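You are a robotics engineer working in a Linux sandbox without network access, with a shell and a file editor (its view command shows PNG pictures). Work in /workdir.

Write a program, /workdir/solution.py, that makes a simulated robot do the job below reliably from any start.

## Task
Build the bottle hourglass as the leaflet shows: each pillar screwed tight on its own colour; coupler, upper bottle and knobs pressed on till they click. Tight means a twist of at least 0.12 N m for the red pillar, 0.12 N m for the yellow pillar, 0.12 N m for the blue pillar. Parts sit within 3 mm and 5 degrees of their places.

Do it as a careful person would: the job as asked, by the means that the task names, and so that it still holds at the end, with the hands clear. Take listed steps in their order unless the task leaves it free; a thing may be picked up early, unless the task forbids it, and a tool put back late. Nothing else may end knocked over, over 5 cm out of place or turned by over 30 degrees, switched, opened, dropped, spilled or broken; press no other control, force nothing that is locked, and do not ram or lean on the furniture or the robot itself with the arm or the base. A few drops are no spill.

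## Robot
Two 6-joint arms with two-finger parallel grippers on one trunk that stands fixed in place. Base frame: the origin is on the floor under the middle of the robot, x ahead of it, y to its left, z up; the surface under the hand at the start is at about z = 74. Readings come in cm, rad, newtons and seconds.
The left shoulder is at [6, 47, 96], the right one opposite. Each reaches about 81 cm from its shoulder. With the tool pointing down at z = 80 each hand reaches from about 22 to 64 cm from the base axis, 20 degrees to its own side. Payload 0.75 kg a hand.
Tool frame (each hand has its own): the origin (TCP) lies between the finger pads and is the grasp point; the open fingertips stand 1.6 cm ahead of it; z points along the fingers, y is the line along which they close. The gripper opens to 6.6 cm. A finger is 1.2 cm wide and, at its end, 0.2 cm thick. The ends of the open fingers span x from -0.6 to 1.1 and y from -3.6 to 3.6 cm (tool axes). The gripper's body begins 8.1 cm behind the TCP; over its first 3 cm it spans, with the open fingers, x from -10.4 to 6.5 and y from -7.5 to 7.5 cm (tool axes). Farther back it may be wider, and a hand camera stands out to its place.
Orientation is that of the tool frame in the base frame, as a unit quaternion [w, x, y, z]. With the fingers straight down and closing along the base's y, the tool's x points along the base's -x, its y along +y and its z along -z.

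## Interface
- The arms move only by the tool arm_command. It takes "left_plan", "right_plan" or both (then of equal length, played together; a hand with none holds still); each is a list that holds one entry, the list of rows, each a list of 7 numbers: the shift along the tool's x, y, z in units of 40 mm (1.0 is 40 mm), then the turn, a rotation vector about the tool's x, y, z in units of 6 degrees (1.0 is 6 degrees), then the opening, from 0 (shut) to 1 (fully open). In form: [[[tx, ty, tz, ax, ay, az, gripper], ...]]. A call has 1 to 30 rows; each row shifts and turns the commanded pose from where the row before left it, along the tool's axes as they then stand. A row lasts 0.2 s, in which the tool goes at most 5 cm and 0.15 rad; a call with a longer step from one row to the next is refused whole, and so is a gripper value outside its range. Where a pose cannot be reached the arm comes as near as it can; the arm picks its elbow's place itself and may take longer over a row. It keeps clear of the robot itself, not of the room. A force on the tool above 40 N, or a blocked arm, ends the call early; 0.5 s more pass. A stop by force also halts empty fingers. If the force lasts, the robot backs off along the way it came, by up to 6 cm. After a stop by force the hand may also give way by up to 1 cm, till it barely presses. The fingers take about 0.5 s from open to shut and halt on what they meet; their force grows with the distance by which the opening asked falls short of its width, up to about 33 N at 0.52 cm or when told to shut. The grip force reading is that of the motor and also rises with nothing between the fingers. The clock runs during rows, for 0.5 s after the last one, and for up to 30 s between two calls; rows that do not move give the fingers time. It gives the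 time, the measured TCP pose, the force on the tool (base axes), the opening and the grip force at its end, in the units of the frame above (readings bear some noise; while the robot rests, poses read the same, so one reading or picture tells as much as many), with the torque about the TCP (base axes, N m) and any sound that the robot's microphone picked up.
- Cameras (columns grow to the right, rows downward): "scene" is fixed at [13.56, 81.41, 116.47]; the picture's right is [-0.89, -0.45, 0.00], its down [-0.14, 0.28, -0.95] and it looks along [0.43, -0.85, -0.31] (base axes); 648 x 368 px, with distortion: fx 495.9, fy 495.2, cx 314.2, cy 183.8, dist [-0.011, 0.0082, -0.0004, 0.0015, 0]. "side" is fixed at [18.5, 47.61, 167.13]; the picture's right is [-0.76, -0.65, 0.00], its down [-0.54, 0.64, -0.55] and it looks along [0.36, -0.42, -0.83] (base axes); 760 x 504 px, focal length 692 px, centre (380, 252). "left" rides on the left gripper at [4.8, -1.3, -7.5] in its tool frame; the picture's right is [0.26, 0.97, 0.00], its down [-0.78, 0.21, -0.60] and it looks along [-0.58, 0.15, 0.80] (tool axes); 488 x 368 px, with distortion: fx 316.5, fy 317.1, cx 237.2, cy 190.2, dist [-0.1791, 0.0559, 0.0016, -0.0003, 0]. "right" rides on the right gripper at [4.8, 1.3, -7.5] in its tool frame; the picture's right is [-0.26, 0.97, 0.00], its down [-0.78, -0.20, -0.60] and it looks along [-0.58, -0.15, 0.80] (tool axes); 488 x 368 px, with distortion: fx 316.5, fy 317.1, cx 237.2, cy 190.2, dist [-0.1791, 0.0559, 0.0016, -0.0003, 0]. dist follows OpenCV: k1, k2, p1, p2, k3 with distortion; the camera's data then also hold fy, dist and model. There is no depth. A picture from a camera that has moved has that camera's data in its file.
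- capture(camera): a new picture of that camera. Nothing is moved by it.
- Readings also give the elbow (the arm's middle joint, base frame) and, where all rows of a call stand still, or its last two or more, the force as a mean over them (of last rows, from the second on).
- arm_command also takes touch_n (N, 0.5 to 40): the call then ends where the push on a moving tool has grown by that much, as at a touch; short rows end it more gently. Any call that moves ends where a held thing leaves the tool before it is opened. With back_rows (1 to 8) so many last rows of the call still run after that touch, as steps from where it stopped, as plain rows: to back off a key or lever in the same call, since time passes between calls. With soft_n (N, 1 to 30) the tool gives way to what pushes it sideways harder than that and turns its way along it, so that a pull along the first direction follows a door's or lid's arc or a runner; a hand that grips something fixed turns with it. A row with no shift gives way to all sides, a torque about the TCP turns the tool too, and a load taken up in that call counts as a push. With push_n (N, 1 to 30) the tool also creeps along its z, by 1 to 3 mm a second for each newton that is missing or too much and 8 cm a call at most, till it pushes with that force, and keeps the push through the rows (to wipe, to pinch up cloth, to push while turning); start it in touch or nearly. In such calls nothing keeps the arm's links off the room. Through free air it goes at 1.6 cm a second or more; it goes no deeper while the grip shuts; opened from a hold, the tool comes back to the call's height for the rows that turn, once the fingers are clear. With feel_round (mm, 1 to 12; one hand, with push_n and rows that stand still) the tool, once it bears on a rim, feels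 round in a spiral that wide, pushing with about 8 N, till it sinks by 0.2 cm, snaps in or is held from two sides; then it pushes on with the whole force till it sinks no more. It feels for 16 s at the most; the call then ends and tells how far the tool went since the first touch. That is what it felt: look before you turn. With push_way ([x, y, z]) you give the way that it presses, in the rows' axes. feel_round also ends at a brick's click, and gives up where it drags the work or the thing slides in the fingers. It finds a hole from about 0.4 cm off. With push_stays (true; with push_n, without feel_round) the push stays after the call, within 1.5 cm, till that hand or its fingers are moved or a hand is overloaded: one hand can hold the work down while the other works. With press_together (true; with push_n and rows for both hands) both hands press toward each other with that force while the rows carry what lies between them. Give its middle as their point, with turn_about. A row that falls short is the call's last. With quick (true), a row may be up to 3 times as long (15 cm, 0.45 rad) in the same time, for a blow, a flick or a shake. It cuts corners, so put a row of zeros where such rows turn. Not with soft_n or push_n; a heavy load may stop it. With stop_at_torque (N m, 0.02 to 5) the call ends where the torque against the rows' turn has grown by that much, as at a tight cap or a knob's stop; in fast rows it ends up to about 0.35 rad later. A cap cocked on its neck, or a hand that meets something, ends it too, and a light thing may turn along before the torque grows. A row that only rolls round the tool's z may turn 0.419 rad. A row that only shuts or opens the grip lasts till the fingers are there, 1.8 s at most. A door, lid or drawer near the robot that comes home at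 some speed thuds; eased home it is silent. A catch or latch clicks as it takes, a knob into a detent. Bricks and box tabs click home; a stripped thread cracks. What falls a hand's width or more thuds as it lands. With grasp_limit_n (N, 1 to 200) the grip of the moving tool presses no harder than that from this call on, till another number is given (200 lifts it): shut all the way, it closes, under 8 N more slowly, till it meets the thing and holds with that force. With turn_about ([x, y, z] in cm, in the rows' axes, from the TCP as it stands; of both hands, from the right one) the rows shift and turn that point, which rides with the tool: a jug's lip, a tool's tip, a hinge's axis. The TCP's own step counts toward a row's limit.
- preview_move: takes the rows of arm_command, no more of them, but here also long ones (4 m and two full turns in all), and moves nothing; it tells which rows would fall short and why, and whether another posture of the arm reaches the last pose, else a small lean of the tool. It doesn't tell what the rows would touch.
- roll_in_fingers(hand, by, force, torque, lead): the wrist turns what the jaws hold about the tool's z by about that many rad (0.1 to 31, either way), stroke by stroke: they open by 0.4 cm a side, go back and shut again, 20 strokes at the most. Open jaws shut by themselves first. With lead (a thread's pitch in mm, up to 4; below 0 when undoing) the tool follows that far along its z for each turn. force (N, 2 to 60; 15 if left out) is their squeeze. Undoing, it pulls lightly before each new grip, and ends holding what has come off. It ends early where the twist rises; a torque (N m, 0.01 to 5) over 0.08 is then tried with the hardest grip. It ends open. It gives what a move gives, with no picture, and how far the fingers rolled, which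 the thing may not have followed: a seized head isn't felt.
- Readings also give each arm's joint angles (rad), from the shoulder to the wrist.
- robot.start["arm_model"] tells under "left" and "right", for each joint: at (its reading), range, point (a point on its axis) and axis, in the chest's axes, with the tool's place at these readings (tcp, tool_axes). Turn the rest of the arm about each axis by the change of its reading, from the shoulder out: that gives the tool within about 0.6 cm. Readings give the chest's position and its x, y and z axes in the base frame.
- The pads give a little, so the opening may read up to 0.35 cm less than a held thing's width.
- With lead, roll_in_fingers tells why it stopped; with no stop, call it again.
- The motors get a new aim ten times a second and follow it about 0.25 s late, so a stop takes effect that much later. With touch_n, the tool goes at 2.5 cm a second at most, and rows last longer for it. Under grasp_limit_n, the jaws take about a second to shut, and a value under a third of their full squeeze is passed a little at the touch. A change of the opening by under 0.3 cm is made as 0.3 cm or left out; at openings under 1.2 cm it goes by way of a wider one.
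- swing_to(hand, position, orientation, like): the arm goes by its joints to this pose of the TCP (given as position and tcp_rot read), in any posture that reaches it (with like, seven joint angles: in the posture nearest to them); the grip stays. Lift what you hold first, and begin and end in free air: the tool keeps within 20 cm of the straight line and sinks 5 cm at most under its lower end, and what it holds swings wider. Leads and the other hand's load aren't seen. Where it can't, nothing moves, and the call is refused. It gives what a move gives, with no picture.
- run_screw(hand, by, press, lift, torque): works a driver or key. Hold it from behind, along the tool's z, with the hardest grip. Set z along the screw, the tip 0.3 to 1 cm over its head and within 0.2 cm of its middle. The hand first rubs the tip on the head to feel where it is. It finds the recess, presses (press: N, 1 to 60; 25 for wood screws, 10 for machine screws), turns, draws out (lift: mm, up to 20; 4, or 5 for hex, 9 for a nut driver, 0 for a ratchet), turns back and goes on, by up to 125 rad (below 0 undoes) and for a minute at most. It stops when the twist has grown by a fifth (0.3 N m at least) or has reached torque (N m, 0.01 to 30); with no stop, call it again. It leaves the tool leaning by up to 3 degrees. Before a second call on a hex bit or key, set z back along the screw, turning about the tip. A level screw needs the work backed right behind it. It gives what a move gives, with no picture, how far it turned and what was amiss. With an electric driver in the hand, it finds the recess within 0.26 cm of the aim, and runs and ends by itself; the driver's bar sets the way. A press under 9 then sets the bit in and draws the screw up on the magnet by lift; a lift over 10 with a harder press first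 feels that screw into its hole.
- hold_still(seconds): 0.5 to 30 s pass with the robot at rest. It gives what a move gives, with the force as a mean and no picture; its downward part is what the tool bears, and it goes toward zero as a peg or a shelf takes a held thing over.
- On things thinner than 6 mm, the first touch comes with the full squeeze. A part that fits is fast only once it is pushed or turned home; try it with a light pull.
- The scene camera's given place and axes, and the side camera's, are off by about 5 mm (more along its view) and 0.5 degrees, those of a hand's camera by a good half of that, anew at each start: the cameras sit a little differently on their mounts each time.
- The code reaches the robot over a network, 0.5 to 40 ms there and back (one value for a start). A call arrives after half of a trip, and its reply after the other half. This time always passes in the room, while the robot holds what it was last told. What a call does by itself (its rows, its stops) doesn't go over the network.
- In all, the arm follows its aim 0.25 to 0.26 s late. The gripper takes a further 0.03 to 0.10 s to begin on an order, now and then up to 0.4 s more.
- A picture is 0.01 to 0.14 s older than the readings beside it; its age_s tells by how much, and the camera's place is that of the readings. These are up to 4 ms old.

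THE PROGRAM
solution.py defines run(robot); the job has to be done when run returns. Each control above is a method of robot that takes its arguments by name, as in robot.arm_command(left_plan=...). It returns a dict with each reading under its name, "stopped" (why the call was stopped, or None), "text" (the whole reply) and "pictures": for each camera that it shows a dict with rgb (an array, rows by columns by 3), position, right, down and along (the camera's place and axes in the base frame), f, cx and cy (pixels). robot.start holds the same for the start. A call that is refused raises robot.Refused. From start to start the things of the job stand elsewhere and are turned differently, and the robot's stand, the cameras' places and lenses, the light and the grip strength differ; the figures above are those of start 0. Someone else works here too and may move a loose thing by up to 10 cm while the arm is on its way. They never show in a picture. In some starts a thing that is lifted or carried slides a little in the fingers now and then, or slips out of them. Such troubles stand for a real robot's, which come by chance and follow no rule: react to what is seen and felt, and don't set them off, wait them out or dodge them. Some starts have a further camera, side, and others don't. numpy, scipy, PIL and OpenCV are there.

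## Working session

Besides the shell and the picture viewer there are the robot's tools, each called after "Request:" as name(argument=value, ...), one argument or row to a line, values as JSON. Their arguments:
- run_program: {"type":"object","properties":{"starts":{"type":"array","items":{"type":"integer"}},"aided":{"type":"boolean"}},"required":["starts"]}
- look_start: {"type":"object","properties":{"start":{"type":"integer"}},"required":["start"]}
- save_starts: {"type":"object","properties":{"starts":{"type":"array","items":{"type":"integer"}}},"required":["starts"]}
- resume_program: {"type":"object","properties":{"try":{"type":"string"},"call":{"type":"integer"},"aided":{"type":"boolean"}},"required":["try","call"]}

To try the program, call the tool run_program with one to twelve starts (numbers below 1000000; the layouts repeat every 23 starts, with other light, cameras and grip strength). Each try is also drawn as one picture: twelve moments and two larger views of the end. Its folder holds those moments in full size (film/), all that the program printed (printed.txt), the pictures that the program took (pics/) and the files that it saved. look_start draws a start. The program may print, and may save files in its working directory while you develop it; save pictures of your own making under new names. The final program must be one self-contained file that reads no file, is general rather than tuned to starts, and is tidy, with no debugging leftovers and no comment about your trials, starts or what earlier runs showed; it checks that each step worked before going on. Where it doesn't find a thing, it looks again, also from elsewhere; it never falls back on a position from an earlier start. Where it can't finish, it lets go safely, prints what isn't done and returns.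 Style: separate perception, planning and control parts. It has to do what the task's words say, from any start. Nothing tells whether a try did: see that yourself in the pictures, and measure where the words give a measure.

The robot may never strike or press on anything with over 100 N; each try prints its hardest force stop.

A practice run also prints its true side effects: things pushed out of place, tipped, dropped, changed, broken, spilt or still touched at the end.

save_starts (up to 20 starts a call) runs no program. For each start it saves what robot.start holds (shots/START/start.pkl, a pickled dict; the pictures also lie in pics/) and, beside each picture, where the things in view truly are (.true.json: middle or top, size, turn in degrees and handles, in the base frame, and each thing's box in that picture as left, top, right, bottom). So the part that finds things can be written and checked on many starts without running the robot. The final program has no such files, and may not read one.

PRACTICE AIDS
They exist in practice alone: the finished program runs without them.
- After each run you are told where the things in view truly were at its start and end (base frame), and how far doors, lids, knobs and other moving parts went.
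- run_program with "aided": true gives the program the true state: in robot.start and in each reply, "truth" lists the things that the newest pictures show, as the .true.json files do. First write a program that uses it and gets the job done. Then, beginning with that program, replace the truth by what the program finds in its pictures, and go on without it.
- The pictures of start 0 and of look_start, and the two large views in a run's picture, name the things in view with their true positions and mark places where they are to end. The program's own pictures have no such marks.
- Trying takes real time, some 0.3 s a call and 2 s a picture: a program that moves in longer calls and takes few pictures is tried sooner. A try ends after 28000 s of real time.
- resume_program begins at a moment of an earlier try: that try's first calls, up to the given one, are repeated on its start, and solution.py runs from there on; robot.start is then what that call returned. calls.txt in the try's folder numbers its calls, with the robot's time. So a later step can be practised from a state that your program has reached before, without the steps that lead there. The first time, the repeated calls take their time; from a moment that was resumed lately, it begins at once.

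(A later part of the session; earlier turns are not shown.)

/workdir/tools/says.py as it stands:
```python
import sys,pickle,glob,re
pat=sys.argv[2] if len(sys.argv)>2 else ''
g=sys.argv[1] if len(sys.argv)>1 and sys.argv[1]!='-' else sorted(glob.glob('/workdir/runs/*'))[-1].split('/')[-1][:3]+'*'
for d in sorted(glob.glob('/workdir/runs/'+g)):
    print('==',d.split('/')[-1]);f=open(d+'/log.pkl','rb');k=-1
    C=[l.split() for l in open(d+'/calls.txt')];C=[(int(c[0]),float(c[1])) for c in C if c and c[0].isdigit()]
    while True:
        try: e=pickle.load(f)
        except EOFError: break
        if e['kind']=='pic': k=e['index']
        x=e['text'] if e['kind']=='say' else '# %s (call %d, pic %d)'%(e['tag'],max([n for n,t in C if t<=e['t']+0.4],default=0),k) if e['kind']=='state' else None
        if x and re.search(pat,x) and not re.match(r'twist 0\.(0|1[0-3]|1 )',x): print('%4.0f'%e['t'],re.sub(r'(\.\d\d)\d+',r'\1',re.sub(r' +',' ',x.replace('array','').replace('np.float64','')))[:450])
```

Request:
run_program(
  starts=[1380,1381,1382,1384,1385,1386,1391,1392,1393,1394,1398,1400],
)

```text
start 1380: the program ran to its end; ended at 214 s after 157 calls; force stops 0; side effects: none; picture: runs/063_start1380/film.png
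truly, at the start (base frame, cm): hourglass foot middle [48.5, -2.0, 75.1], turned -175.0 degrees; brass collar middle [55.7, 34.2, 75.0], turned -33.0 degrees; brass collar middle [52.1, 29.6, 75.0], turned 156.0 degrees; brass collar middle [59.3, 28.3, 75.0], turned 40.0 degrees; three-armed yoke middle [51.6, 18.5, 76.0], turned 90.0 degrees; cork cup middle [56.2, -39.0, 75.7], turned 158.0 degrees; cork cup middle [44.2, -34.7, 75.7], turned -88.0 degrees; sand-filled mini bottle middle [58.0, -21.0, 79.1], turned -74.0 degrees; red pillar middle [65.0, 24.0, 86.0], turned -90.0 degrees; ball knob middle [60.5, 20.6, 75.7], turned -84.0 degrees; yellow pillar middle [65.0, 16.0, 86.0], turned -90.0 degrees; ball knob middle [39.0, 24.1, 75.1], turned 58.0 degrees; blue pillar middle [65.0, 32.0, 86.0], turned -90.0 degrees; ball knob middle [64.8, 38.4, 75.1], turned -118.0 degrees; neck coupler middle [64.7, -35.6, 76.1], turned -172.0 degrees; empty mini bottle middle [60.6, -29.7, 79.1], turned -83.0 degrees
truly, at the end (base frame, cm): hourglass foot middle [32.7, 3.9, 75.1], turned -162.0 degrees; brass collar middle [55.7, 34.2, 75.0], turned -33.0 degrees; brass collar middle [52.1, 29.6, 75.0], turned 156.0 degrees; brass collar middle [59.3, 28.3, 75.0], turned 40.0 degrees; three-armed yoke middle [51.6, 18.5, 76.0], turned 90.0 degrees; cork cup middle [56.2, -39.0, 75.7], turned 158.0 degrees; cork cup middle [44.2, -34.7, 75.7], turned -88.0 degrees; sand-filled mini bottle middle [58.0, -21.0, 79.1], turned -74.0 degrees; red pillar middle [65.0, 24.0, 86.0], turned -90.0 degrees; ball knob middle [60.5, 20.6, 75.7], turned -84.0 degrees; yellow pillar middle [65.0, 16.0, 86.0], turned -90.0 degrees; ball knob middle [39.0, 24.1, 75.1], turned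 58.0 degrees; blue pillar middle [65.0, 32.0, 86.0], turned -90.0 degrees; ball knob middle [64.8, 38.4, 75.1], turned -118.0 degrees; neck coupler middle [64.7, -35.6, 76.1], turned -172.0 degrees; empty mini bottle middle [60.6, -29.7, 79.1], turned -83.0 degrees

start 1381: the program ran to its end; ended at 211 s after 156 calls; force stops 0; side effects: none; picture: runs/063_start1381/film.png
truly, at the start (base frame, cm): hourglass foot middle [46.3, -2.0, 75.1], turned -107.0 degrees; brass collar middle [39.4, 27.0, 74.4], turned -173.0 degrees; brass collar middle [62.0, 28.3, 75.0], turned 112.0 degrees; brass collar middle [62.1, 20.5, 75.0], turned -175.0 degrees; three-armed yoke middle [51.6, 18.5, 76.0], turned 90.0 degrees; cork cup middle [49.1, -38.7, 75.7], turned -164.0 degrees; cork cup middle [40.9, -34.2, 75.7], turned -103.0 degrees; sand-filled mini bottle middle [56.4, -28.7, 79.1], turned 117.0 degrees; red pillar middle [65.0, 24.0, 86.0], turned -90.0 degrees; ball knob middle [53.0, 34.9, 75.7], turned -78.0 degrees; yellow pillar middle [65.0, 16.0, 86.0], turned -90.0 degrees; ball knob middle [57.3, 32.0, 75.7], turned 155.0 degrees; blue pillar middle [65.0, 32.0, 86.0], turned -90.0 degrees; ball knob middle [46.7, 27.3, 75.7], turned 76.0 degrees; neck coupler middle [46.4, -22.9, 76.1], turned -8.0 degrees; empty mini bottle middle [58.1, -38.3, 79.1], turned -103.0 degrees
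truly, at the end (base frame, cm): hourglass foot middle [32.3, 3.7, 75.1], turned -94.0 degrees; brass collar middle [39.4, 27.0, 74.4], turned -173.0 degrees; brass collar middle [62.0, 28.3, 75.0], turned 112.0 degrees; brass collar middle [62.1, 20.5, 75.0], turned -175.0 degrees; three-armed yoke middle [51.6, 18.5, 76.0], turned 90.0 degrees; cork cup middle [49.1, -38.7, 75.7], turned -164.0 degrees; cork cup middle [40.9, -34.2, 75.7], turned -103.0 degrees; sand-filled mini bottle middle [56.4, -28.7, 79.1], turned 117.0 degrees; red pillar middle [65.0, 24.0, 86.0], turned -90.0 degrees; ball knob middle [53.0, 34.9, 75.7], turned -78.0 degrees; yellow pillar middle [65.0, 16.0, 86.0], turned -90.0 degrees; ball knob middle [57.3, 32.0, 75.7], turned 155.0 degrees; blue pillar middle [65.0, 32.0, 86.0], turned -90.0 degrees; ball knob middle [46.7, 27.3, 75.7], turned 76.0 degrees; neck coupler middle [46.4, -22.9, 76.1], turned -8.0 degrees; empty mini bottle middle [58.1, -38.3, 79.1], turned -103.0 degrees

start 1382: the program ran to its end; ended at 214 s after 157 calls; force stops 0; side effects: none; picture: runs/063_start1382/film.png
truly, at the start (base frame, cm): hourglass foot middle [47.1, -6.5, 75.1], turned -82.0 degrees; brass collar middle [41.6, 19.2, 75.0], turned -43.0 degrees; brass collar middle [53.3, 33.5, 74.4], turned -164.0 degrees; brass collar middle [47.0, 23.6, 75.0], turned 109.0 degrees; three-armed yoke middle [51.3, 11.9, 76.0], turned 92.0 degrees; cork cup middle [45.2, -31.2, 75.7], turned 29.0 degrees; cork cup middle [40.6, -39.1, 75.7], turned -95.0 degrees; sand-filled mini bottle middle [56.5, -33.7, 79.1], turned -22.0 degrees; red pillar middle [64.5, 17.8, 86.0], turned -88.0 degrees; ball knob middle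 [56.6, 21.8, 75.7], turned 175.0 degrees; yellow pillar middle [64.8, 9.8, 86.0], turned -88.0 degrees; ball knob middle [61.0, 9.2, 75.7], turned 68.0 degrees; blue pillar middle [64.3, 25.8, 86.0], turned -88.0 degrees; ball knob middle [54.8, 26.7, 75.7], turned 47.0 degrees; neck coupler middle [53.4, -27.4, 76.1], turned -70.0 degrees; empty mini bottle middle [49.8, -41.4, 79.1], turned -41.0 degrees
truly, at the end (base frame, cm): hourglass foot middle [29.7, 3.2, 75.1], turned -70.0 degrees; brass collar middle [41.6, 19.2, 75.0], turned -43.0 degrees; brass collar middle [53.3, 33.5, 74.4], turned -164.0 degrees; brass collar middle [47.0, 23.6, 75.0], turned 109.0 degrees; three-armed yoke middle [51.3, 11.9, 76.0], turned 92.0 degrees; cork cup middle [45.2, -31.2, 75.7], turned 29.0 degrees; cork cup middle [40.6, -39.1, 75.7], turned -95.0 degrees; sand-filled mini bottle middle [56.5, -33.7, 79.1], turned -22.0 degrees; red pillar middle [64.5, 17.8, 86.0], turned -88.0 degrees; ball knob middle [56.6, 21.8, 75.7], turned 175.0 degrees; yellow pillar middle [64.8, 9.8, 86.0], turned -88.0 degrees; ball knob middle [61.0, 9.2, 75.7], turned 68.0 degrees; blue pillar middle [64.3, 25.8, 86.0], turned -88.0 degrees; ball knob middle [54.8, 26.7, 75.7], turned 47.0 degrees; neck coupler middle [53.4, -27.4, 76.1], turned -70.0 degrees; empty mini bottle middle [49.8, -41.4, 79.1], turned -41.0 degrees

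start 1384: the program ran to its end; ended at 217 s after 158 calls; force stops 0; side effects: none; picture: runs/063_start1384/film.png
truly, at the start (base frame, cm): hourglass foot middle [48.4, -7.4, 75.1], turned -88.0 degrees; brass collar middle [55.6, 4.7, 74.4], turned -109.0 degrees; brass collar middle [52.1, 22.4, 75.0], turned 83.0 degrees; brass collar middle [56.5, 29.3, 75.0], turned -88.0 degrees; three-armed yoke middle [51.6, 13.5, 76.0], turned 90.0 degrees; cork cup middle [42.4, -29.8, 75.7], turned 14.0 degrees; cork cup middle [45.3, -40.0, 75.7], turned -91.0 degrees; sand-filled mini bottle middle [65.3, -26.2, 79.1], turned 150.0 degrees; red pillar middle [65.0, 19.0, 86.0], turned -90.0 degrees; ball knob middle [42.6, 14.3, 75.7], turned -142.0 degrees; yellow pillar middle [65.0, 11.0, 86.0], turned -90.0 degrees; ball knob middle [61.1, 23.1, 75.7], turned -157.0 degrees; blue pillar middle [65.0, 27.0, 86.0], turned -90.0 degrees; ball knob middle [42.0, 4.9, 75.1], turned 108.0 degrees; neck coupler middle [54.2, -31.8, 76.1], turned -179.0 degrees; empty mini bottle middle [60.1, -35.0, 79.1], turned -175.0 degrees
truly, at the end (base frame, cm): hourglass foot middle [30.1, 2.5, 75.1], turned -75.0 degrees; brass collar middle [55.6, 4.7, 74.4], turned -109.0 degrees; brass collar middle [52.1, 22.4, 75.0], turned 83.0 degrees; brass collar middle [56.5, 29.3, 75.0], turned -88.0 degrees; three-armed yoke middle [51.6, 13.5, 76.0], turned 90.0 degrees; cork cup middle [42.4, -29.8, 75.7], turned 14.0 degrees; cork cup middle [45.3, -40.0, 75.7], turned -91.0 degrees; sand-filled mini bottle middle [65.3, -26.2, 79.1], turned 150.0 degrees; red pillar middle [65.0, 19.0, 86.0], turned -90.0 degrees; ball knob middle [42.6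, 14.3, 75.7], turned -142.0 degrees; yellow pillar middle [65.0, 11.0, 86.0], turned -90.0 degrees; ball knob middle [61.1, 23.1, 75.7], turned -157.0 degrees; blue pillar middle [65.0, 27.0, 86.0], turned -90.0 degrees; ball knob middle [42.0, 4.9, 75.1], turned 108.0 degrees; neck coupler middle [54.2, -31.8, 76.1], turned -179.0 degrees; empty mini bottle middle [60.1, -35.0, 79.1], turned -175.0 degrees

start 1385: the program ran to its end; ended at 207 s after 157 calls; force stops 0; side effects: none; picture: runs/063_start1385/film.png
truly, at the start (base frame, cm): hourglass foot middle [45.7, -2.1, 75.1], turned 94.0 degrees; brass collar middle [58.0, 28.1, 75.0], turned -54.0 degrees; brass collar middle [60.1, 15.6, 75.0], turned 41.0 degrees; brass collar middle [44.0, 38.0, 74.4], turned -11.0 degrees; three-armed yoke middle [51.6, 18.5, 76.0], turned 90.0 degrees; cork cup middle [41.2, -31.1, 75.7], turned -101.0 degrees; cork cup middle [45.3, -38.6, 75.7], turned -80.0 degrees; sand-filled mini bottle middle [61.1, -25.9, 79.1], turned -133.0 degrees; red pillar middle [65.0, 24.0, 86.0], turned -90.0 degrees; ball knob middle [34.0, 28.1, 75.1], turned 90.0 degrees; yellow pillar middle [65.0, 16.0, 86.0], turned -90.0 degrees; ball knob middle [43.2, 17.5, 75.7], turned -19.0 degrees; blue pillar middle [65.0, 32.0, 86.0], turned -90.0 degrees; ball knob middle [61.3, 34.9, 75.7], turned -171.0 degrees; neck coupler middle [53.1, -28.6, 76.1], turned 125.0 degrees; empty mini bottle middle [53.1, -36.8, 79.1], turned -120.0 degrees
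truly, at the end (base frame, cm): hourglass foot middle [31.7, 4.6, 75.1], turned 105.0 degrees; brass collar middle [58.0, 28.1, 75.0], turned -54.0 degrees; brass collar middle [60.1, 15.6, 75.0], turned 41.0 degrees; brass collar middle [44.0, 38.0, 74.4], turned -11.0 degrees; three-armed yoke middle [51.6, 18.5, 76.0], turned 90.0 degrees; cork cup middle [41.2, -31.1, 75.7], turned -101.0 degrees; cork cup middle [45.3, -38.6, 75.7], turned -80.0 degrees; sand-filled mini bottle middle [61.1, -25.9, 79.1], turned -133.0 degrees; red pillar middle [65.0, 24.0, 86.0], turned -90.0 degrees; ball knob middle [34.0, 28.1, 75.1], turned 90.0 degrees; yellow pillar middle [65.0, 16.0, 86.0], turned -90.0 degrees; ball knob middle [43.2, 17.5, 75.7], turned -19.0 degrees; blue pillar middle [65.0, 32.0, 86.0], turned -90.0 degrees; ball knob middle [61.3, 34.9, 75.7], turned -171.0 degrees; neck coupler middle [53.1, -28.6, 76.1], turned 125.0 degrees; empty mini bottle middle [53.1, -36.8, 79.1], turned -120.0 degrees

start 1386: the program ran to its end; ended at 225 s after 167 calls; force stops 0; side effects: none; picture: runs/063_start1386/film.png
truly, at the start (base frame, cm): hourglass foot middle [56.6, 0.9, 75.1], turned 178.0 degrees; brass collar middle [39.2, 22.2, 74.4], turned -79.0 degrees; brass collar middle [42.8, 26.0, 75.0], turned 94.0 degrees; brass collar middle [55.4, 28.9, 75.0], turned 73.0 degrees; three-armed yoke middle [51.6, 18.5, 76.0], turned 90.0 degrees; cork cup middle [61.5, -21.3, 75.7], turned 178.0 degrees; cork cup middle [41.5, -30.1, 75.7], turned -111.0 degrees; sand-filled mini bottle middle [52.7, -21.8, 79.1], turned 32.0 degrees; red pillar middle [65.0, 24.0, 86.0], turned -90.0 degrees; ball knob middle [42.7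, 17.7, 75.7], turned -86.0 degrees; yellow pillar middle [65.0, 16.0, 86.0], turned -90.0 degrees; ball knob middle [60.0, 17.0, 75.7], turned -47.0 degrees; blue pillar middle [65.0, 32.0, 86.0], turned -90.0 degrees; ball knob middle [59.7, 34.3, 75.7], turned -167.0 degrees; neck coupler middle [49.3, -34.0, 76.1], turned -23.0 degrees; empty mini bottle middle [58.0, -36.4, 79.1], turned -111.0 degrees
truly, at the end (base frame, cm): hourglass foot middle [31.3, 4.1, 75.1], turned 166.0 degrees; brass collar middle [39.2, 22.2, 74.4], turned -79.0 degrees; brass collar middle [42.8, 26.0, 75.0], turned 94.0 degrees; brass collar middle [55.4, 28.9, 75.0], turned 73.0 degrees; three-armed yoke middle [51.6, 18.5, 76.0], turned 90.0 degrees; cork cup middle [61.5, -21.3, 75.7], turned 178.0 degrees; cork cup middle [41.5, -30.1, 75.7], turned -111.0 degrees; sand-filled mini bottle middle [52.7, -21.8, 79.1], turned 32.0 degrees; red pillar middle [65.0, 24.0, 86.0], turned -90.0 degrees; ball knob middle [42.7, 17.7, 75.7], turned -86.0 degrees; yellow pillar middle [65.0, 16.0, 86.0], turned -90.0 degrees; ball knob middle [60.0, 17.0, 75.7], turned -47.0 degrees; blue pillar middle [65.0, 32.0, 86.0], turned -90.0 degrees; ball knob middle [59.7, 34.3, 75.7], turned -167.0 degrees; neck coupler middle [49.3, -34.0, 76.1], turned -23.0 degrees; empty mini bottle middle [58.0, -36.4, 79.1], turned -111.0 degrees

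start 1391: the program ran to its end; ended at 214 s after 160 calls; force stops 0; side effects: none; picture: runs/063_start1391/film.png
truly, at the start (base frame, cm): hourglass foot middle [46.8, -1.9, 75.1], turned -64.0 degrees; brass collar middle [39.2, 20.1, 74.4], turned -108.0 degrees; brass collar middle [67.9, 27.6, 75.0], turned 15.0 degrees; brass collar middle [47.2, 34.7, 75.0], turned -15.0 degrees; three-armed yoke middle [51.6, 18.5, 76.0], turned 90.0 degrees; cork cup middle [45.7, -17.4, 75.7], turned 67.0 degrees; cork cup middle [40.8, -35.2, 75.7], turned -98.0 degrees; sand-filled mini bottle middle [58.2, -22.2, 79.1], turned 28.0 degrees; red pillar middle [65.0, 24.0, 86.0], turned -90.0 degrees; ball knob middle [54.1, 29.1, 75.7], turned -122.0 degrees; yellow pillar middle [65.0, 16.0, 86.0], turned -90.0 degrees; ball knob middle [62.6, 19.5, 75.7], turned -8.0 degrees; blue pillar middle [65.0, 32.0, 86.0], turned -90.0 degrees; ball knob middle [39.8, 38.4, 75.1], turned 64.0 degrees; neck coupler middle [53.4, -31.4, 76.1], turned 131.0 degrees; empty mini bottle middle [60.7, -30.7, 79.1], turned 53.0 degrees
truly, at the end (base frame, cm): hourglass foot middle [32.2, 4.1, 75.1], turned -48.0 degrees; brass collar middle [39.2, 20.1, 74.4], turned -108.0 degrees; brass collar middle [67.9, 27.6, 75.0], turned 15.0 degrees; brass collar middle [47.2, 34.7, 75.0], turned -15.0 degrees; three-armed yoke middle [51.6, 18.5, 76.0], turned 90.0 degrees; cork cup middle [45.7, -17.4, 75.7], turned 67.0 degrees; cork cup middle [40.8, -35.2, 75.7], turned -98.0 degrees; sand-filled mini bottle middle [58.2, -22.2, 79.1], turned 28.0 degrees; red pillar middle [65.0, 24.0, 86.0], turned -90.0 degrees; ball knob middle [54.1, 29.1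, 75.7], turned -122.0 degrees; yellow pillar middle [65.0, 16.0, 86.0], turned -90.0 degrees; ball knob middle [62.6, 19.5, 75.7], turned -8.0 degrees; blue pillar middle [65.0, 32.0, 86.0], turned -90.0 degrees; ball knob middle [39.8, 38.4, 75.1], turned 64.0 degrees; neck coupler middle [53.4, -31.4, 76.1], turned 131.0 degrees; empty mini bottle middle [60.7, -30.7, 79.1], turned 53.0 degrees

start 1392: the program ran to its end; ended at 209 s after 156 calls; force stops 0; side effects: none; picture: runs/063_start1392/film.png
truly, at the start (base frame, cm): hourglass foot middle [47.5, -0.1, 75.1], turned -93.0 degrees; brass collar middle [46.8, 38.4, 74.4], turned 79.0 degrees; brass collar middle [65.2, 9.9, 74.4], turned 43.0 degrees; brass collar middle [39.3, 24.6, 74.4], turned -112.0 degrees; three-armed yoke middle [51.6, 18.5, 76.0], turned 90.0 degrees; cork cup middle [39.4, -17.6, 75.7], turned 60.0 degrees; cork cup middle [43.3, -32.3, 75.7], turned -93.0 degrees; sand-filled mini bottle middle [54.4, -33.8, 79.1], turned 118.0 degrees; red pillar middle [65.0, 24.0, 86.0], turned -90.0 degrees; ball knob middle [39.1, 29.9, 75.1], turned -22.0 degrees; yellow pillar middle [65.0, 16.0, 86.0], turned -90.0 degrees; ball knob middle [61.0, 25.8, 75.7], turned -88.0 degrees; blue pillar middle [65.0, 32.0, 86.0], turned -90.0 degrees; ball knob middle [67.4, 27.7, 75.7], turned -98.0 degrees; neck coupler middle [40.0, -25.6, 76.1], turned 90.0 degrees; empty mini bottle middle [50.3, -16.9, 79.1], turned 176.0 degrees
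truly, at the end (base frame, cm): hourglass foot middle [32.6, 3.6, 75.1], turned -85.0 degrees; brass collar middle [46.8, 38.4, 74.4], turned 79.0 degrees; brass collar middle [65.2, 9.9, 74.4], turned 43.0 degrees; brass collar middle [39.3, 24.6, 74.4], turned -112.0 degrees; three-armed yoke middle [51.6, 18.5, 76.0], turned 90.0 degrees; cork cup middle [39.4, -17.6, 75.7], turned 60.0 degrees; cork cup middle [43.3, -32.3, 75.7], turned -93.0 degrees; sand-filled mini bottle middle [54.4, -33.8, 79.1], turned 118.0 degrees; red pillar middle [65.0, 24.0, 86.0], turned -90.0 degrees; ball knob middle [39.1, 29.9, 75.1], turned -22.0 degrees; yellow pillar middle [65.0, 16.0, 86.0], turned -90.0 degrees; ball knob middle [61.0, 25.8, 75.7], turned -88.0 degrees; blue pillar middle [65.0, 32.0, 86.0], turned -90.0 degrees; ball knob middle [67.4, 27.7, 75.7], turned -98.0 degrees; neck coupler middle [40.0, -25.6, 76.1], turned 90.0 degrees; empty mini bottle middle [50.3, -16.9, 79.1], turned 176.0 degrees

start 1393: the program ran to its end; ended at 244 s after 163 calls; force stops 0; side effects: none; picture: runs/063_start1393/film.png
truly, at the start (base frame, cm): hourglass foot middle [49.4, -5.4, 75.1], turned -82.0 degrees; brass collar middle [58.2, 28.3, 75.0], turned 98.0 degrees; brass collar middle [50.9, 33.4, 74.4], turned 106.0 degrees; brass collar middle [52.4, 25.8, 75.0], turned -80.0 degrees; three-armed yoke middle [51.6, 13.5, 76.0], turned 90.0 degrees; cork cup middle [46.4, -21.7, 75.7], turned -119.0 degrees; cork cup middle [44.2, -40.3, 75.7], turned -81.0 degrees; sand-filled mini bottle middle [60.3, -22.7, 79.1], turned -43.0 degrees; red pillar middle [65.0, 19.0, 86.0], turned -90.0 degrees; ball knob middle [39.1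, 29.1, 75.1], turned 56.0 degrees; yellow pillar middle [65.0, 11.0, 86.0], turned -90.0 degrees; ball knob middle [61.6, 15.2, 75.7], turned 59.0 degrees; blue pillar middle [65.0, 27.0, 86.0], turned -90.0 degrees; ball knob middle [42.4, 15.1, 75.7], turned -12.0 degrees; neck coupler middle [51.6, -35.7, 76.1], turned 105.0 degrees; empty mini bottle middle [60.8, -32.0, 79.1], turned 174.0 degrees
truly, at the end (base frame, cm): hourglass foot middle [30.2, 2.4, 75.1], turned -64.0 degrees; brass collar middle [58.2, 28.3, 75.0], turned 98.0 degrees; brass collar middle [50.9, 33.4, 74.4], turned 106.0 degrees; brass collar middle [52.4, 25.8, 75.0], turned -80.0 degrees; three-armed yoke middle [51.6, 13.5, 76.0], turned 90.0 degrees; cork cup middle [46.4, -21.7, 75.7], turned -119.0 degrees; cork cup middle [44.2, -40.3, 75.7], turned -81.0 degrees; sand-filled mini bottle middle [60.3, -22.7, 79.1], turned -43.0 degrees; red pillar middle [65.0, 19.0, 86.0], turned -90.0 degrees; ball knob middle [39.1, 29.1, 75.1], turned 56.0 degrees; yellow pillar middle [65.0, 11.0, 86.0], turned -90.0 degrees; ball knob middle [61.6, 15.2, 75.7], turned 59.0 degrees; blue pillar middle [65.0, 27.0, 86.0], turned -90.0 degrees; ball knob middle [42.4, 15.1, 75.7], turned -12.0 degrees; neck coupler middle [51.6, -35.7, 76.1], turned 105.0 degrees; empty mini bottle middle [60.8, -32.0, 79.1], turned 174.0 degrees

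start 1394: the program ran to its end; ended at 207 s after 156 calls; force stops 0; side effects: none; picture: runs/063_start1394/film.png
truly, at the start (base frame, cm): hourglass foot middle [48.6, -2.7, 75.1], turned -78.0 degrees; brass collar middle [49.8, 37.2, 74.4], turned -31.0 degrees; brass collar middle [50.0, 30.5, 75.0], turned -157.0 degrees; brass collar middle [58.7, 32.0, 75.0], turned -144.0 degrees; three-armed yoke middle [51.5, 17.5, 76.0], turned 92.0 degrees; cork cup middle [50.2, -37.8, 75.7], turned -14.0 degrees; cork cup middle [41.9, -34.9, 75.7], turned -96.0 degrees; sand-filled mini bottle middle [56.7, -21.3, 79.1], turned -28.0 degrees; red pillar middle [64.7, 23.5, 86.0], turned -88.0 degrees; ball knob middle [59.8, 21.9, 75.7], turned 73.0 degrees; yellow pillar middle [65.0, 15.5, 86.0], turned -88.0 degrees; ball knob middle [42.5, 39.2, 75.0], turned 11.0 degrees; blue pillar middle [64.4, 31.5, 86.0], turned -88.0 degrees; ball knob middle [58.1, 27.8, 75.7], turned 123.0 degrees; neck coupler middle [63.4, -28.3, 76.1], turned -3.0 degrees; empty mini bottle middle [49.2, -19.9, 79.1], turned 133.0 degrees
truly, at the end (base frame, cm): hourglass foot middle [32.8, 2.8, 75.1], turned -67.0 degrees; brass collar middle [49.8, 37.2, 74.4], turned -31.0 degrees; brass collar middle [50.0, 30.5, 75.0], turned -157.0 degrees; brass collar middle [58.7, 32.0, 75.0], turned -144.0 degrees; three-armed yoke middle [51.5, 17.5, 76.0], turned 92.0 degrees; cork cup middle [50.2, -37.8, 75.7], turned -14.0 degrees; cork cup middle [41.9, -34.9, 75.7], turned -96.0 degrees; sand-filled mini bottle middle [56.7, -21.3, 79.1], turned -28.0 degrees; red pillar middle [64.7, 23.5, 86.0], turned -88.0 degrees; ball knob middle [59.8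, 21.9, 75.7], turned 73.0 degrees; yellow pillar middle [65.0, 15.5, 86.0], turned -88.0 degrees; ball knob middle [42.5, 39.2, 75.0], turned 11.0 degrees; blue pillar middle [64.4, 31.5, 86.0], turned -88.0 degrees; ball knob middle [58.1, 27.8, 75.7], turned 123.0 degrees; neck coupler middle [63.4, -28.3, 76.1], turned -3.0 degrees; empty mini bottle middle [49.2, -19.9, 79.1], turned 133.0 degrees

start 1398: the program ran to its end; ended at 211 s after 158 calls; force stops 0; side effects: none; picture: runs/063_start1398/film.png
truly, at the start (base frame, cm): hourglass foot middle [52.6, -2.6, 75.1], turned 8.0 degrees; brass collar middle [44.1, 17.9, 75.0], turned -68.0 degrees; brass collar middle [39.8, 29.5, 74.4], turned 113.0 degrees; brass collar middle [40.0, 38.2, 74.4], turned -73.0 degrees; three-armed yoke middle [52.1, 17.3, 76.0], turned 90.0 degrees; cork cup middle [51.2, -35.8, 75.7], turned -16.0 degrees; cork cup middle [41.3, -38.0, 75.7], turned -81.0 degrees; sand-filled mini bottle middle [55.3, -24.2, 79.1], turned -77.0 degrees; red pillar middle [65.5, 22.7, 86.0], turned -90.0 degrees; ball knob middle [57.2, 33.4, 75.7], turned -108.0 degrees; yellow pillar middle [65.4, 14.7, 86.0], turned -90.0 degrees; ball knob middle [54.8, 27.2, 75.7], turned -88.0 degrees; blue pillar middle [65.5, 30.7, 86.0], turned -90.0 degrees; ball knob middle [61.8, 28.5, 75.7], turned 14.0 degrees; neck coupler middle [62.1, -29.4, 76.1], turned -64.0 degrees; empty mini bottle middle [47.1, -26.8, 79.1], turned 55.0 degrees
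truly, at the end (base frame, cm): hourglass foot middle [31.6, 4.3, 75.1], turned 18.0 degrees; brass collar middle [44.1, 17.9, 75.0], turned -68.0 degrees; brass collar middle [39.8, 29.5, 74.4], turned 113.0 degrees; brass collar middle [40.0, 38.2, 74.4], turned -73.0 degrees; three-armed yoke middle [52.1, 17.3, 76.0], turned 90.0 degrees; cork cup middle [51.2, -35.8, 75.7], turned -16.0 degrees; cork cup middle [41.3, -38.0, 75.7], turned -81.0 degrees; sand-filled mini bottle middle [55.3, -24.2, 79.1], turned -77.0 degrees; red pillar middle [65.5, 22.7, 86.0], turned -90.0 degrees; ball knob middle [57.2, 33.4, 75.7], turned -108.0 degrees; yellow pillar middle [65.4, 14.7, 86.0], turned -90.0 degrees; ball knob middle [54.8, 27.2, 75.7], turned -88.0 degrees; blue pillar middle [65.5, 30.7, 86.0], turned -90.0 degrees; ball knob middle [61.8, 28.5, 75.7], turned 14.0 degrees; neck coupler middle [62.1, -29.4, 76.1], turned -64.0 degrees; empty mini bottle middle [47.1, -26.8, 79.1], turned 55.0 degrees

start 1400: the program ran to its end; ended at 195 s after 153 calls; force stops 0; side effects: none; picture: runs/063_start1400/film.png
truly, at the start (base frame, cm): hourglass foot middle [46.0, -0.1, 75.1], turned -90.0 degrees; brass collar middle [39.2, 16.9, 75.0], turned -136.0 degrees; brass collar middle [39.6, 24.5, 75.0], turned -139.0 degrees; brass collar middle [41.0, 38.3, 75.0], turned 90.0 degrees; three-armed yoke middle [48.5, 21.4, 76.0], turned 85.0 degrees; cork cup middle [47.8, -23.8, 75.7], turned -33.0 degrees; cork cup middle [45.4, -38.4, 75.7], turned -76.0 degrees; sand-filled mini bottle middle [57.4, -24.5, 79.1], turned 19.0 degrees; red pillar middle [62.2, 25.8, 86.0], turned -95.0 degrees; ball knob middle [44.5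, 32.1, 75.7], turned 177.0 degrees; yellow pillar middle [61.6, 17.8, 86.0], turned -95.0 degrees; ball knob middle [54.5, 35.5, 75.7], turned -120.0 degrees; blue pillar middle [62.9, 33.8, 86.0], turned -95.0 degrees; ball knob middle [61.9, 11.8, 75.2], turned 175.0 degrees; neck coupler middle [65.2, -26.4, 76.1], turned -168.0 degrees; empty mini bottle middle [57.2, -34.3, 79.1], turned 21.0 degrees
truly, at the end (base frame, cm): hourglass foot middle [33.0, 4.4, 75.1], turned -79.0 degrees; brass collar middle [39.2, 16.9, 75.0], turned -136.0 degrees; brass collar middle [39.6, 24.5, 75.0], turned -139.0 degrees; brass collar middle [41.0, 38.3, 75.0], turned 90.0 degrees; three-armed yoke middle [48.5, 21.4, 76.0], turned 85.0 degrees; cork cup middle [47.8, -23.8, 75.7], turned -33.0 degrees; cork cup middle [45.4, -38.4, 75.7], turned -76.0 degrees; sand-filled mini bottle middle [57.4, -24.5, 79.1], turned 19.0 degrees; red pillar middle [62.2, 25.8, 86.0], turned -95.0 degrees; ball knob middle [44.5, 32.1, 75.7], turned 177.0 degrees; yellow pillar middle [61.6, 17.8, 86.0], turned -95.0 degrees; ball knob middle [54.5, 35.5, 75.7], turned -120.0 degrees; blue pillar middle [62.9, 33.8, 86.0], turned -95.0 degrees; ball knob middle [61.9, 11.8, 75.2], turned 175.0 degrees; neck coupler middle [65.2, -26.4, 76.1], turned -168.0 degrees; empty mini bottle middle [57.2, -34.3, 79.1], turned 21.0 degrees
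```

```bash
cd /workdir && python tools/says.py '063_start1380' | tail -20; grep -n "lying_turns\|upturned\|def examine" src/*.py
```

```text
== 063_start1380
   0 weak None
   0 INJECT ['blue pillar', 'collar on the blue pillar', 'sand bottle'] 1
  95 missing []
  95 # surveyed (call 89, pic 33)
 109 sight [(266, 0.85)]
 110 sight [(244, 0.77)]
 114 land [ 0.16 -0.07 0. ] 0.32
 117 land [ 0.05 -0.07 0. ] 0.28
 118 hole [0. 0. 0.] [ 0.16 0.17 -0.45]
 126 slid [ 1.21 -0.77 -0.47]
 208 foot [32.69 4.44] [1. 2. 1. 2. 2. 2. 1. 1. 1. 1. 1. 2. 2. 2. 1. 2. 2. 1. 2. 1. 2. 1. 7. 2. 1. 2. 1. 1. 1. 2.]
 208 # calibrated (call 151, pic 49)
 214 EXC ig.things) > 0.5 / ~~~~~~~^^^^^^^^^^^^^^^^^^^^^^^^^^^^ / File "solution.py", line 1108, in examine / turns = [np.eye(3), about_y(np.pi), *lying_turns(shape)] * (isinstance(shape, Lathe) and shape.height < 4) / ~~~~~~~~~~~~~~~~~~~~~~~~~~~~~~~~~~~~~~~~~~~~~~~~~^~~~~~~~~~~~~~~~~~~~~~~~~~~~~~~~~~~~~~~~~~~~~~~~~ / TypeError: can't multiply sequence by non-int of type 'numpy.bool' / 
 214 cpu 33.48
 214 # end (call 157, pic 51)
 214 cpu 33.49
 214 # end (call 157, pic 51)
src/40_survey.py:12:def upturned(body):
src/40_survey.py:88:def lying_turns(shape):
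src/40_survey.py:135:            found += candidates(pictures, shape, lying_turns(shape), area, things, len(alike) + 2)
src/40_survey.py:162:def examine(pictures, part, things):
src/40_survey.py:167:    turns = [np.eye(3), about_y(np.pi), *lying_turns(shape)] * (isinstance(shape, Lathe) and shape.height < 4)
src/40_survey.py:181:        part.pose = upturned(part)
src/70_looking.py:146:        cup.pose, other.pose = other.pose, upturned(cup)
```

```bash
cd /workdir && cat src/40_survey.py
```

```text
LIKELY, SURE = 0.42, 0.57


def resting(shape, rotation, spot, floor):
    """The pose of a shape that rests on a floor with its middle over a spot."""
    middle = rotation[:, 2] * shape.height / 2
    return make_pose([spot[0] - middle[0], spot[1] - middle[1], floor - (shape.points @ rotation[2]).min()], rotation)


def upturned(body):
    return turned_about(body.pose, body.middle, turn(np.pi * body.pose[:3, 0]))


def floor_under(spot, things):
    on_tray = any(np.all(np.abs(transform(inverse(body.pose), [*spot[:2], TABLE])[:2]) < TRAY.corners[2])
                  for body in things if body.name == "tray floor")
    return TRAY_FLOOR if on_tray else TABLE


def nearest_pictures(pictures, points, count):
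    """The pictures that show some of the points, the fullest and nearest first."""
    def worth(picture):
        share = sample(picture.free_view(), picture.project(points)[None], cv2.INTER_NEAREST).mean()
        return share / np.linalg.norm(picture.camera[:3, 3] - points.mean(0)) ** 2

    return [picture for picture in sorted(pictures, key=worth, reverse=True)[:count] if worth(picture) > 0]


def sweep(pictures, shape, rotations, area, step=0.25, tile=8.0):
    """Tries a resting shape all over an area; gives the best score, spot and rotation of each patch."""
    if not rotations:
        return []
    ticks = np.arange(step / 2, tile, step) - tile / 2
    shifts = np.stack(np.meshgrid(ticks, ticks), axis=-1).reshape(-1, 2)
    found = []
    for centre in itertools.product(*[np.arange(low + tile / 2, high + tile / 2, tile) for low, high in area]):
        corners = at_height(centre + circle(max(tile / 2, shape.radius), 8), TRAY_FLOOR + shape.height / 2)
        chosen = nearest_pictures(pictures, corners, 3)
        scores = np.zeros((len(rotations), len(shifts)))
        for score, rotation in zip(scores, rotations):
            body, counts = Body("trial", shape, resting(shape, rotation, centre, TABLE + 0.3 * (shape is not TRAY))), 20
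            for picture in chosen:
                edges = picture.outline(body, 5)
                edges = edges.where(np.linspace(0, len(edges.points) - 1, 40).astype(int))
                pixels, normals = picture.trace(edges)
                slopes = picture.project(edges.points + np.eye(2, 3)[:, None]) - pixels
                spots = pixels[:, None] + shifts @ slopes.transpose(1, 0, 2)
                free = sample(picture.free_view(), spots, cv2.INTER_NEAREST)
                score += np.sum(picture.fits(edges, normals, spots) * free, axis=0)
                counts = counts + free.sum(0)
            score /= counts
        best = scores.max(0).reshape(len(ticks), -1).astype(np.float32)
        for k in np.flatnonzero((best == cv2.dilate(best, np.ones((7, 7)))) & (best > 0.15)):
            found.append((best.flat[k], centre + shifts[k], rotations[scores[:, k].argmax()]))
    return sorted(found, key=lambda trial: -trial[0])


def settle(pictures, body, things, spread, reach=6):
    """Fits a body to the pictures that show it best, and gives the share of its edges found."""
    chosen = nearest_pictures(pictures, transform(body.pose, body.shape.points[::3]), 4)
    guess = Guess([body], np.array(spread))
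    Fit([copy.copy(picture) for picture in chosen], [guess], things).run(reach)
    return share_found(guess)


def overlaps(body, things):
    """Whether a body takes up the room of any of the things; it may stand in the stands."""
    for other in things:
        if other.name == "stand":
            continue
        for a, b in ((body, other), (other, body)):
            points = transform(inverse(b.pose) @ a.pose, a.shape.points)
            inside = b.shape.distance(points)
            if isinstance(b.shape, Lathe) and b.shape.height < 4:
                inside = np.maximum(np.hypot(*points[:, :2].T) - b.shape.radius,
                                    np.abs(points[:, 2] - b.shape.height / 2) - b.shape.height / 2)
            if inside.min() < -0.15 and np.mean(inside < 0.1) > 0.1 or np.linalg.norm(a.middle - b.middle) < 0.8:
                return True
    return False


def standing_turns(shape):
    return [about_z(angle * DEG) for angle in range(0, 360 // shape.symmetry, 8)]


def lying_turns(shape):
    """The ways in which a turned part can lie; a cup also tips over its peg onto its rim."""
    count = 12 if shape.height < 4 else 3 * int(shape.height) + 6
    tilts = {LOWER_CUP: (23, 90), UPPER_CUP: (157, 90)}.get(shape, (90,)) if isinstance(shape, Lathe) else ()
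    return [about_z(k * 2 * np.pi / count) @ about_y(tilt * DEG) for tilt in tilts for k in range(count)]


def candidates(pictures, shape, rotations, area, things, count):
    """The likeliest resting bodies of a shape that are not among the things, each with its score."""
    found, stilts = [], 0.9 * (shape is YOKE)
    for _, spot, rotation in sweep(pictures, shape, rotations, area):
        body = Body("", shape, resting(shape, rotation, spot, floor_under(spot, things) + stilts))
        if len(found) < count and not overlaps(body, things + [other for _, other in found]):
            found.append((settle(pictures, body, things, [0.4, 0.4, 0.03 + stilts, 0.005, 0.005, 0.07]), body))
    return [(score, body) for score, body in found if not overlaps(body, things)]


def find_tray(pictures, side, things):
    """The fittings of the tray on one side, or none if the pictures do not show it."""
    turns = [about_z(angle * DEG) for angle in range(-21, 22, 3)]
    spread, best = np.array([0.5, 0.5, 0.03, 0.002, 0.002, 0.05]), (SURE, None)
    for _, spot, rotation in sweep(pictures, TRAY, turns, [(46, 62), sorted((8 * side, 40 * side))], 0.5)[:3]:
        tray = Body("tray", TRAY, resting(TRAY, rotation, spot, TABLE))
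        score = [settle(pictures, tray, things, spread) for _ in range(2)][-1]
        best = max(best, (score, tray.pose), key=lambda trial: trial[0])
    if best[1] is None:
        return []
    fittings = [Body(body.name, body.shape, best[1] @ body.pose) for body in TRAY_FITTINGS[side]]
    Fit([copy.copy(picture) for picture in pictures], [Guess(fittings, spread)], things).run(12)
    return fittings


def colour_cast(pictures, floor):
    """A camera's gains for red, green and blue, from the grey floor of a tray."""
    points = transform(floor.pose, floor.shape.points)
    colours = np.vstack([sample(picture.rgb, picture.project(points)[None])[0, picture.shows(points)] + 1
                         for picture in pictures])
    return np.median(colours / colours[:, 1:2], axis=0)


def find_parts(pictures, parts, area, things):
    """Gives parts the poses that together explain the pictures best; those not found get None."""
    choices = []
    for shape in dict.fromkeys(part.shape for part in parts):
        alike = [part for part in parts if part.shape is shape]
        found = candidates(pictures, shape, standing_turns(shape), area, things, 2 * len(alike) + 2)
        if sum(score > SURE for score, _ in found) < len(alike):
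            found += candidates(pictures, shape, lying_turns(shape), area, things, len(alike) + 2)
        found = [(score - LIKELY, body) for score, body in found if score > LIKELY]
        choices.append((alike, list(itertools.combinations(found + [(0, None)] * len(alike), len(alike)))))
    plans = [(0, [])]
    clash = functools.cache(lambda a, b: a is not None and b is not None and overlaps(a, [b]))
    for _, options in choices:
        plans = [(total + sum(score for score, _ in option), bodies + [body for _, body in option])
                 for total, bodies in plans for option in options]
        plans = [plan for plan in plans if not any(clash(*pair) for pair in itertools.combinations(plan[1], 2))]
        plans = sorted(plans, key=lambda plan: -plan[0])[:60]
    for part, body in zip([part for alike, _ in choices for part in alike], plans[0][1]):
        part.pose = None if body is None else body.pose


def axis_by_hole(pictures, knob, things):
    """The knob's axis for which the pictures best show a dark spot at its hole; it is the longer the darker that is."""
    axes = unit(np.random.default_rng(0).normal(size=(900, 3)))
    mouths, darkness = knob.middle - axes * KNOB.height / 2, np.zeros(len(axes))
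    for picture in pictures:
        facing = np.sum(unit(mouths - picture.camera[:3, 3]) * axes, axis=1)
        seen = (facing > 0.35) & picture.shows(mouths, opaque(things))
        if seen.any():
            brightness = np.log(sample(cv2.blur(picture.rgb.sum(2), (3, 3)), picture.project(mouths)[None])[0] + 20)
            darkness += seen * facing * (np.median(brightness[seen]) - brightness - 0.45)
    return unit(np.exp(10 * (darkness - darkness.max())) @ axes) * max(darkness.max(), 0.01)


def examine(pictures, part, things):
    """Fits a loose part to close pictures, trying a small one every way up; gives the share of its edges found."""
    shape, floor, cameras = part.shape, floor_under(part.middle, things), 1.7 * Fit.CAMERA_SPREAD
    others = [body for body in things if body is not part]
    Fit(pictures, [Guess([part], np.array([0.5, 0.5, 0.15, 0.05, 0.05, 0.05]))], others, cameras).run()
    turns = [np.eye(3), about_y(np.pi), *lying_turns(shape)] * (isinstance(shape, Lathe) and shape.height < 4)
    axis = np.zeros(3)
    if shape is KNOB:
        axis = axis_by_hole(pictures, part, others)
        turns += [aligning(UP, unit(unit(axis) + rise * UP)) for rise in (0, 0.3, -0.3)]
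    poses = [part.pose] + [resting(shape, rotation, part.middle, floor) for rotation in turns]
    trials = [Guess([Body(part.name, shape, pose)], np.array([0.2, 0.2, 0.1, 0.15, 0.15, 0.15])) for pose in poses]
    for guess in trials:
        copies = [copy.copy(picture) for picture in pictures]
        for reach in (6, 1):
            Fit(copies, [guess], others).run(reach)
    best = max(trials, key=lambda guess: np.sum(guess.support - 0.45) + 10 * axis @ guess.bodies[0].pose[:3, 2])
    part.pose = best.bodies[0].pose
    if shape is COLLAR and part.pose[2, 2] < 0:
        part.pose = upturned(part)
    if tilt_of(part.pose) < (15 if shape is KNOB else 4) * DEG:
        part.pose = turned_about(part.pose, part.middle, aligning(part.pose[:3, 2], UP))
    return share_found(best)
```

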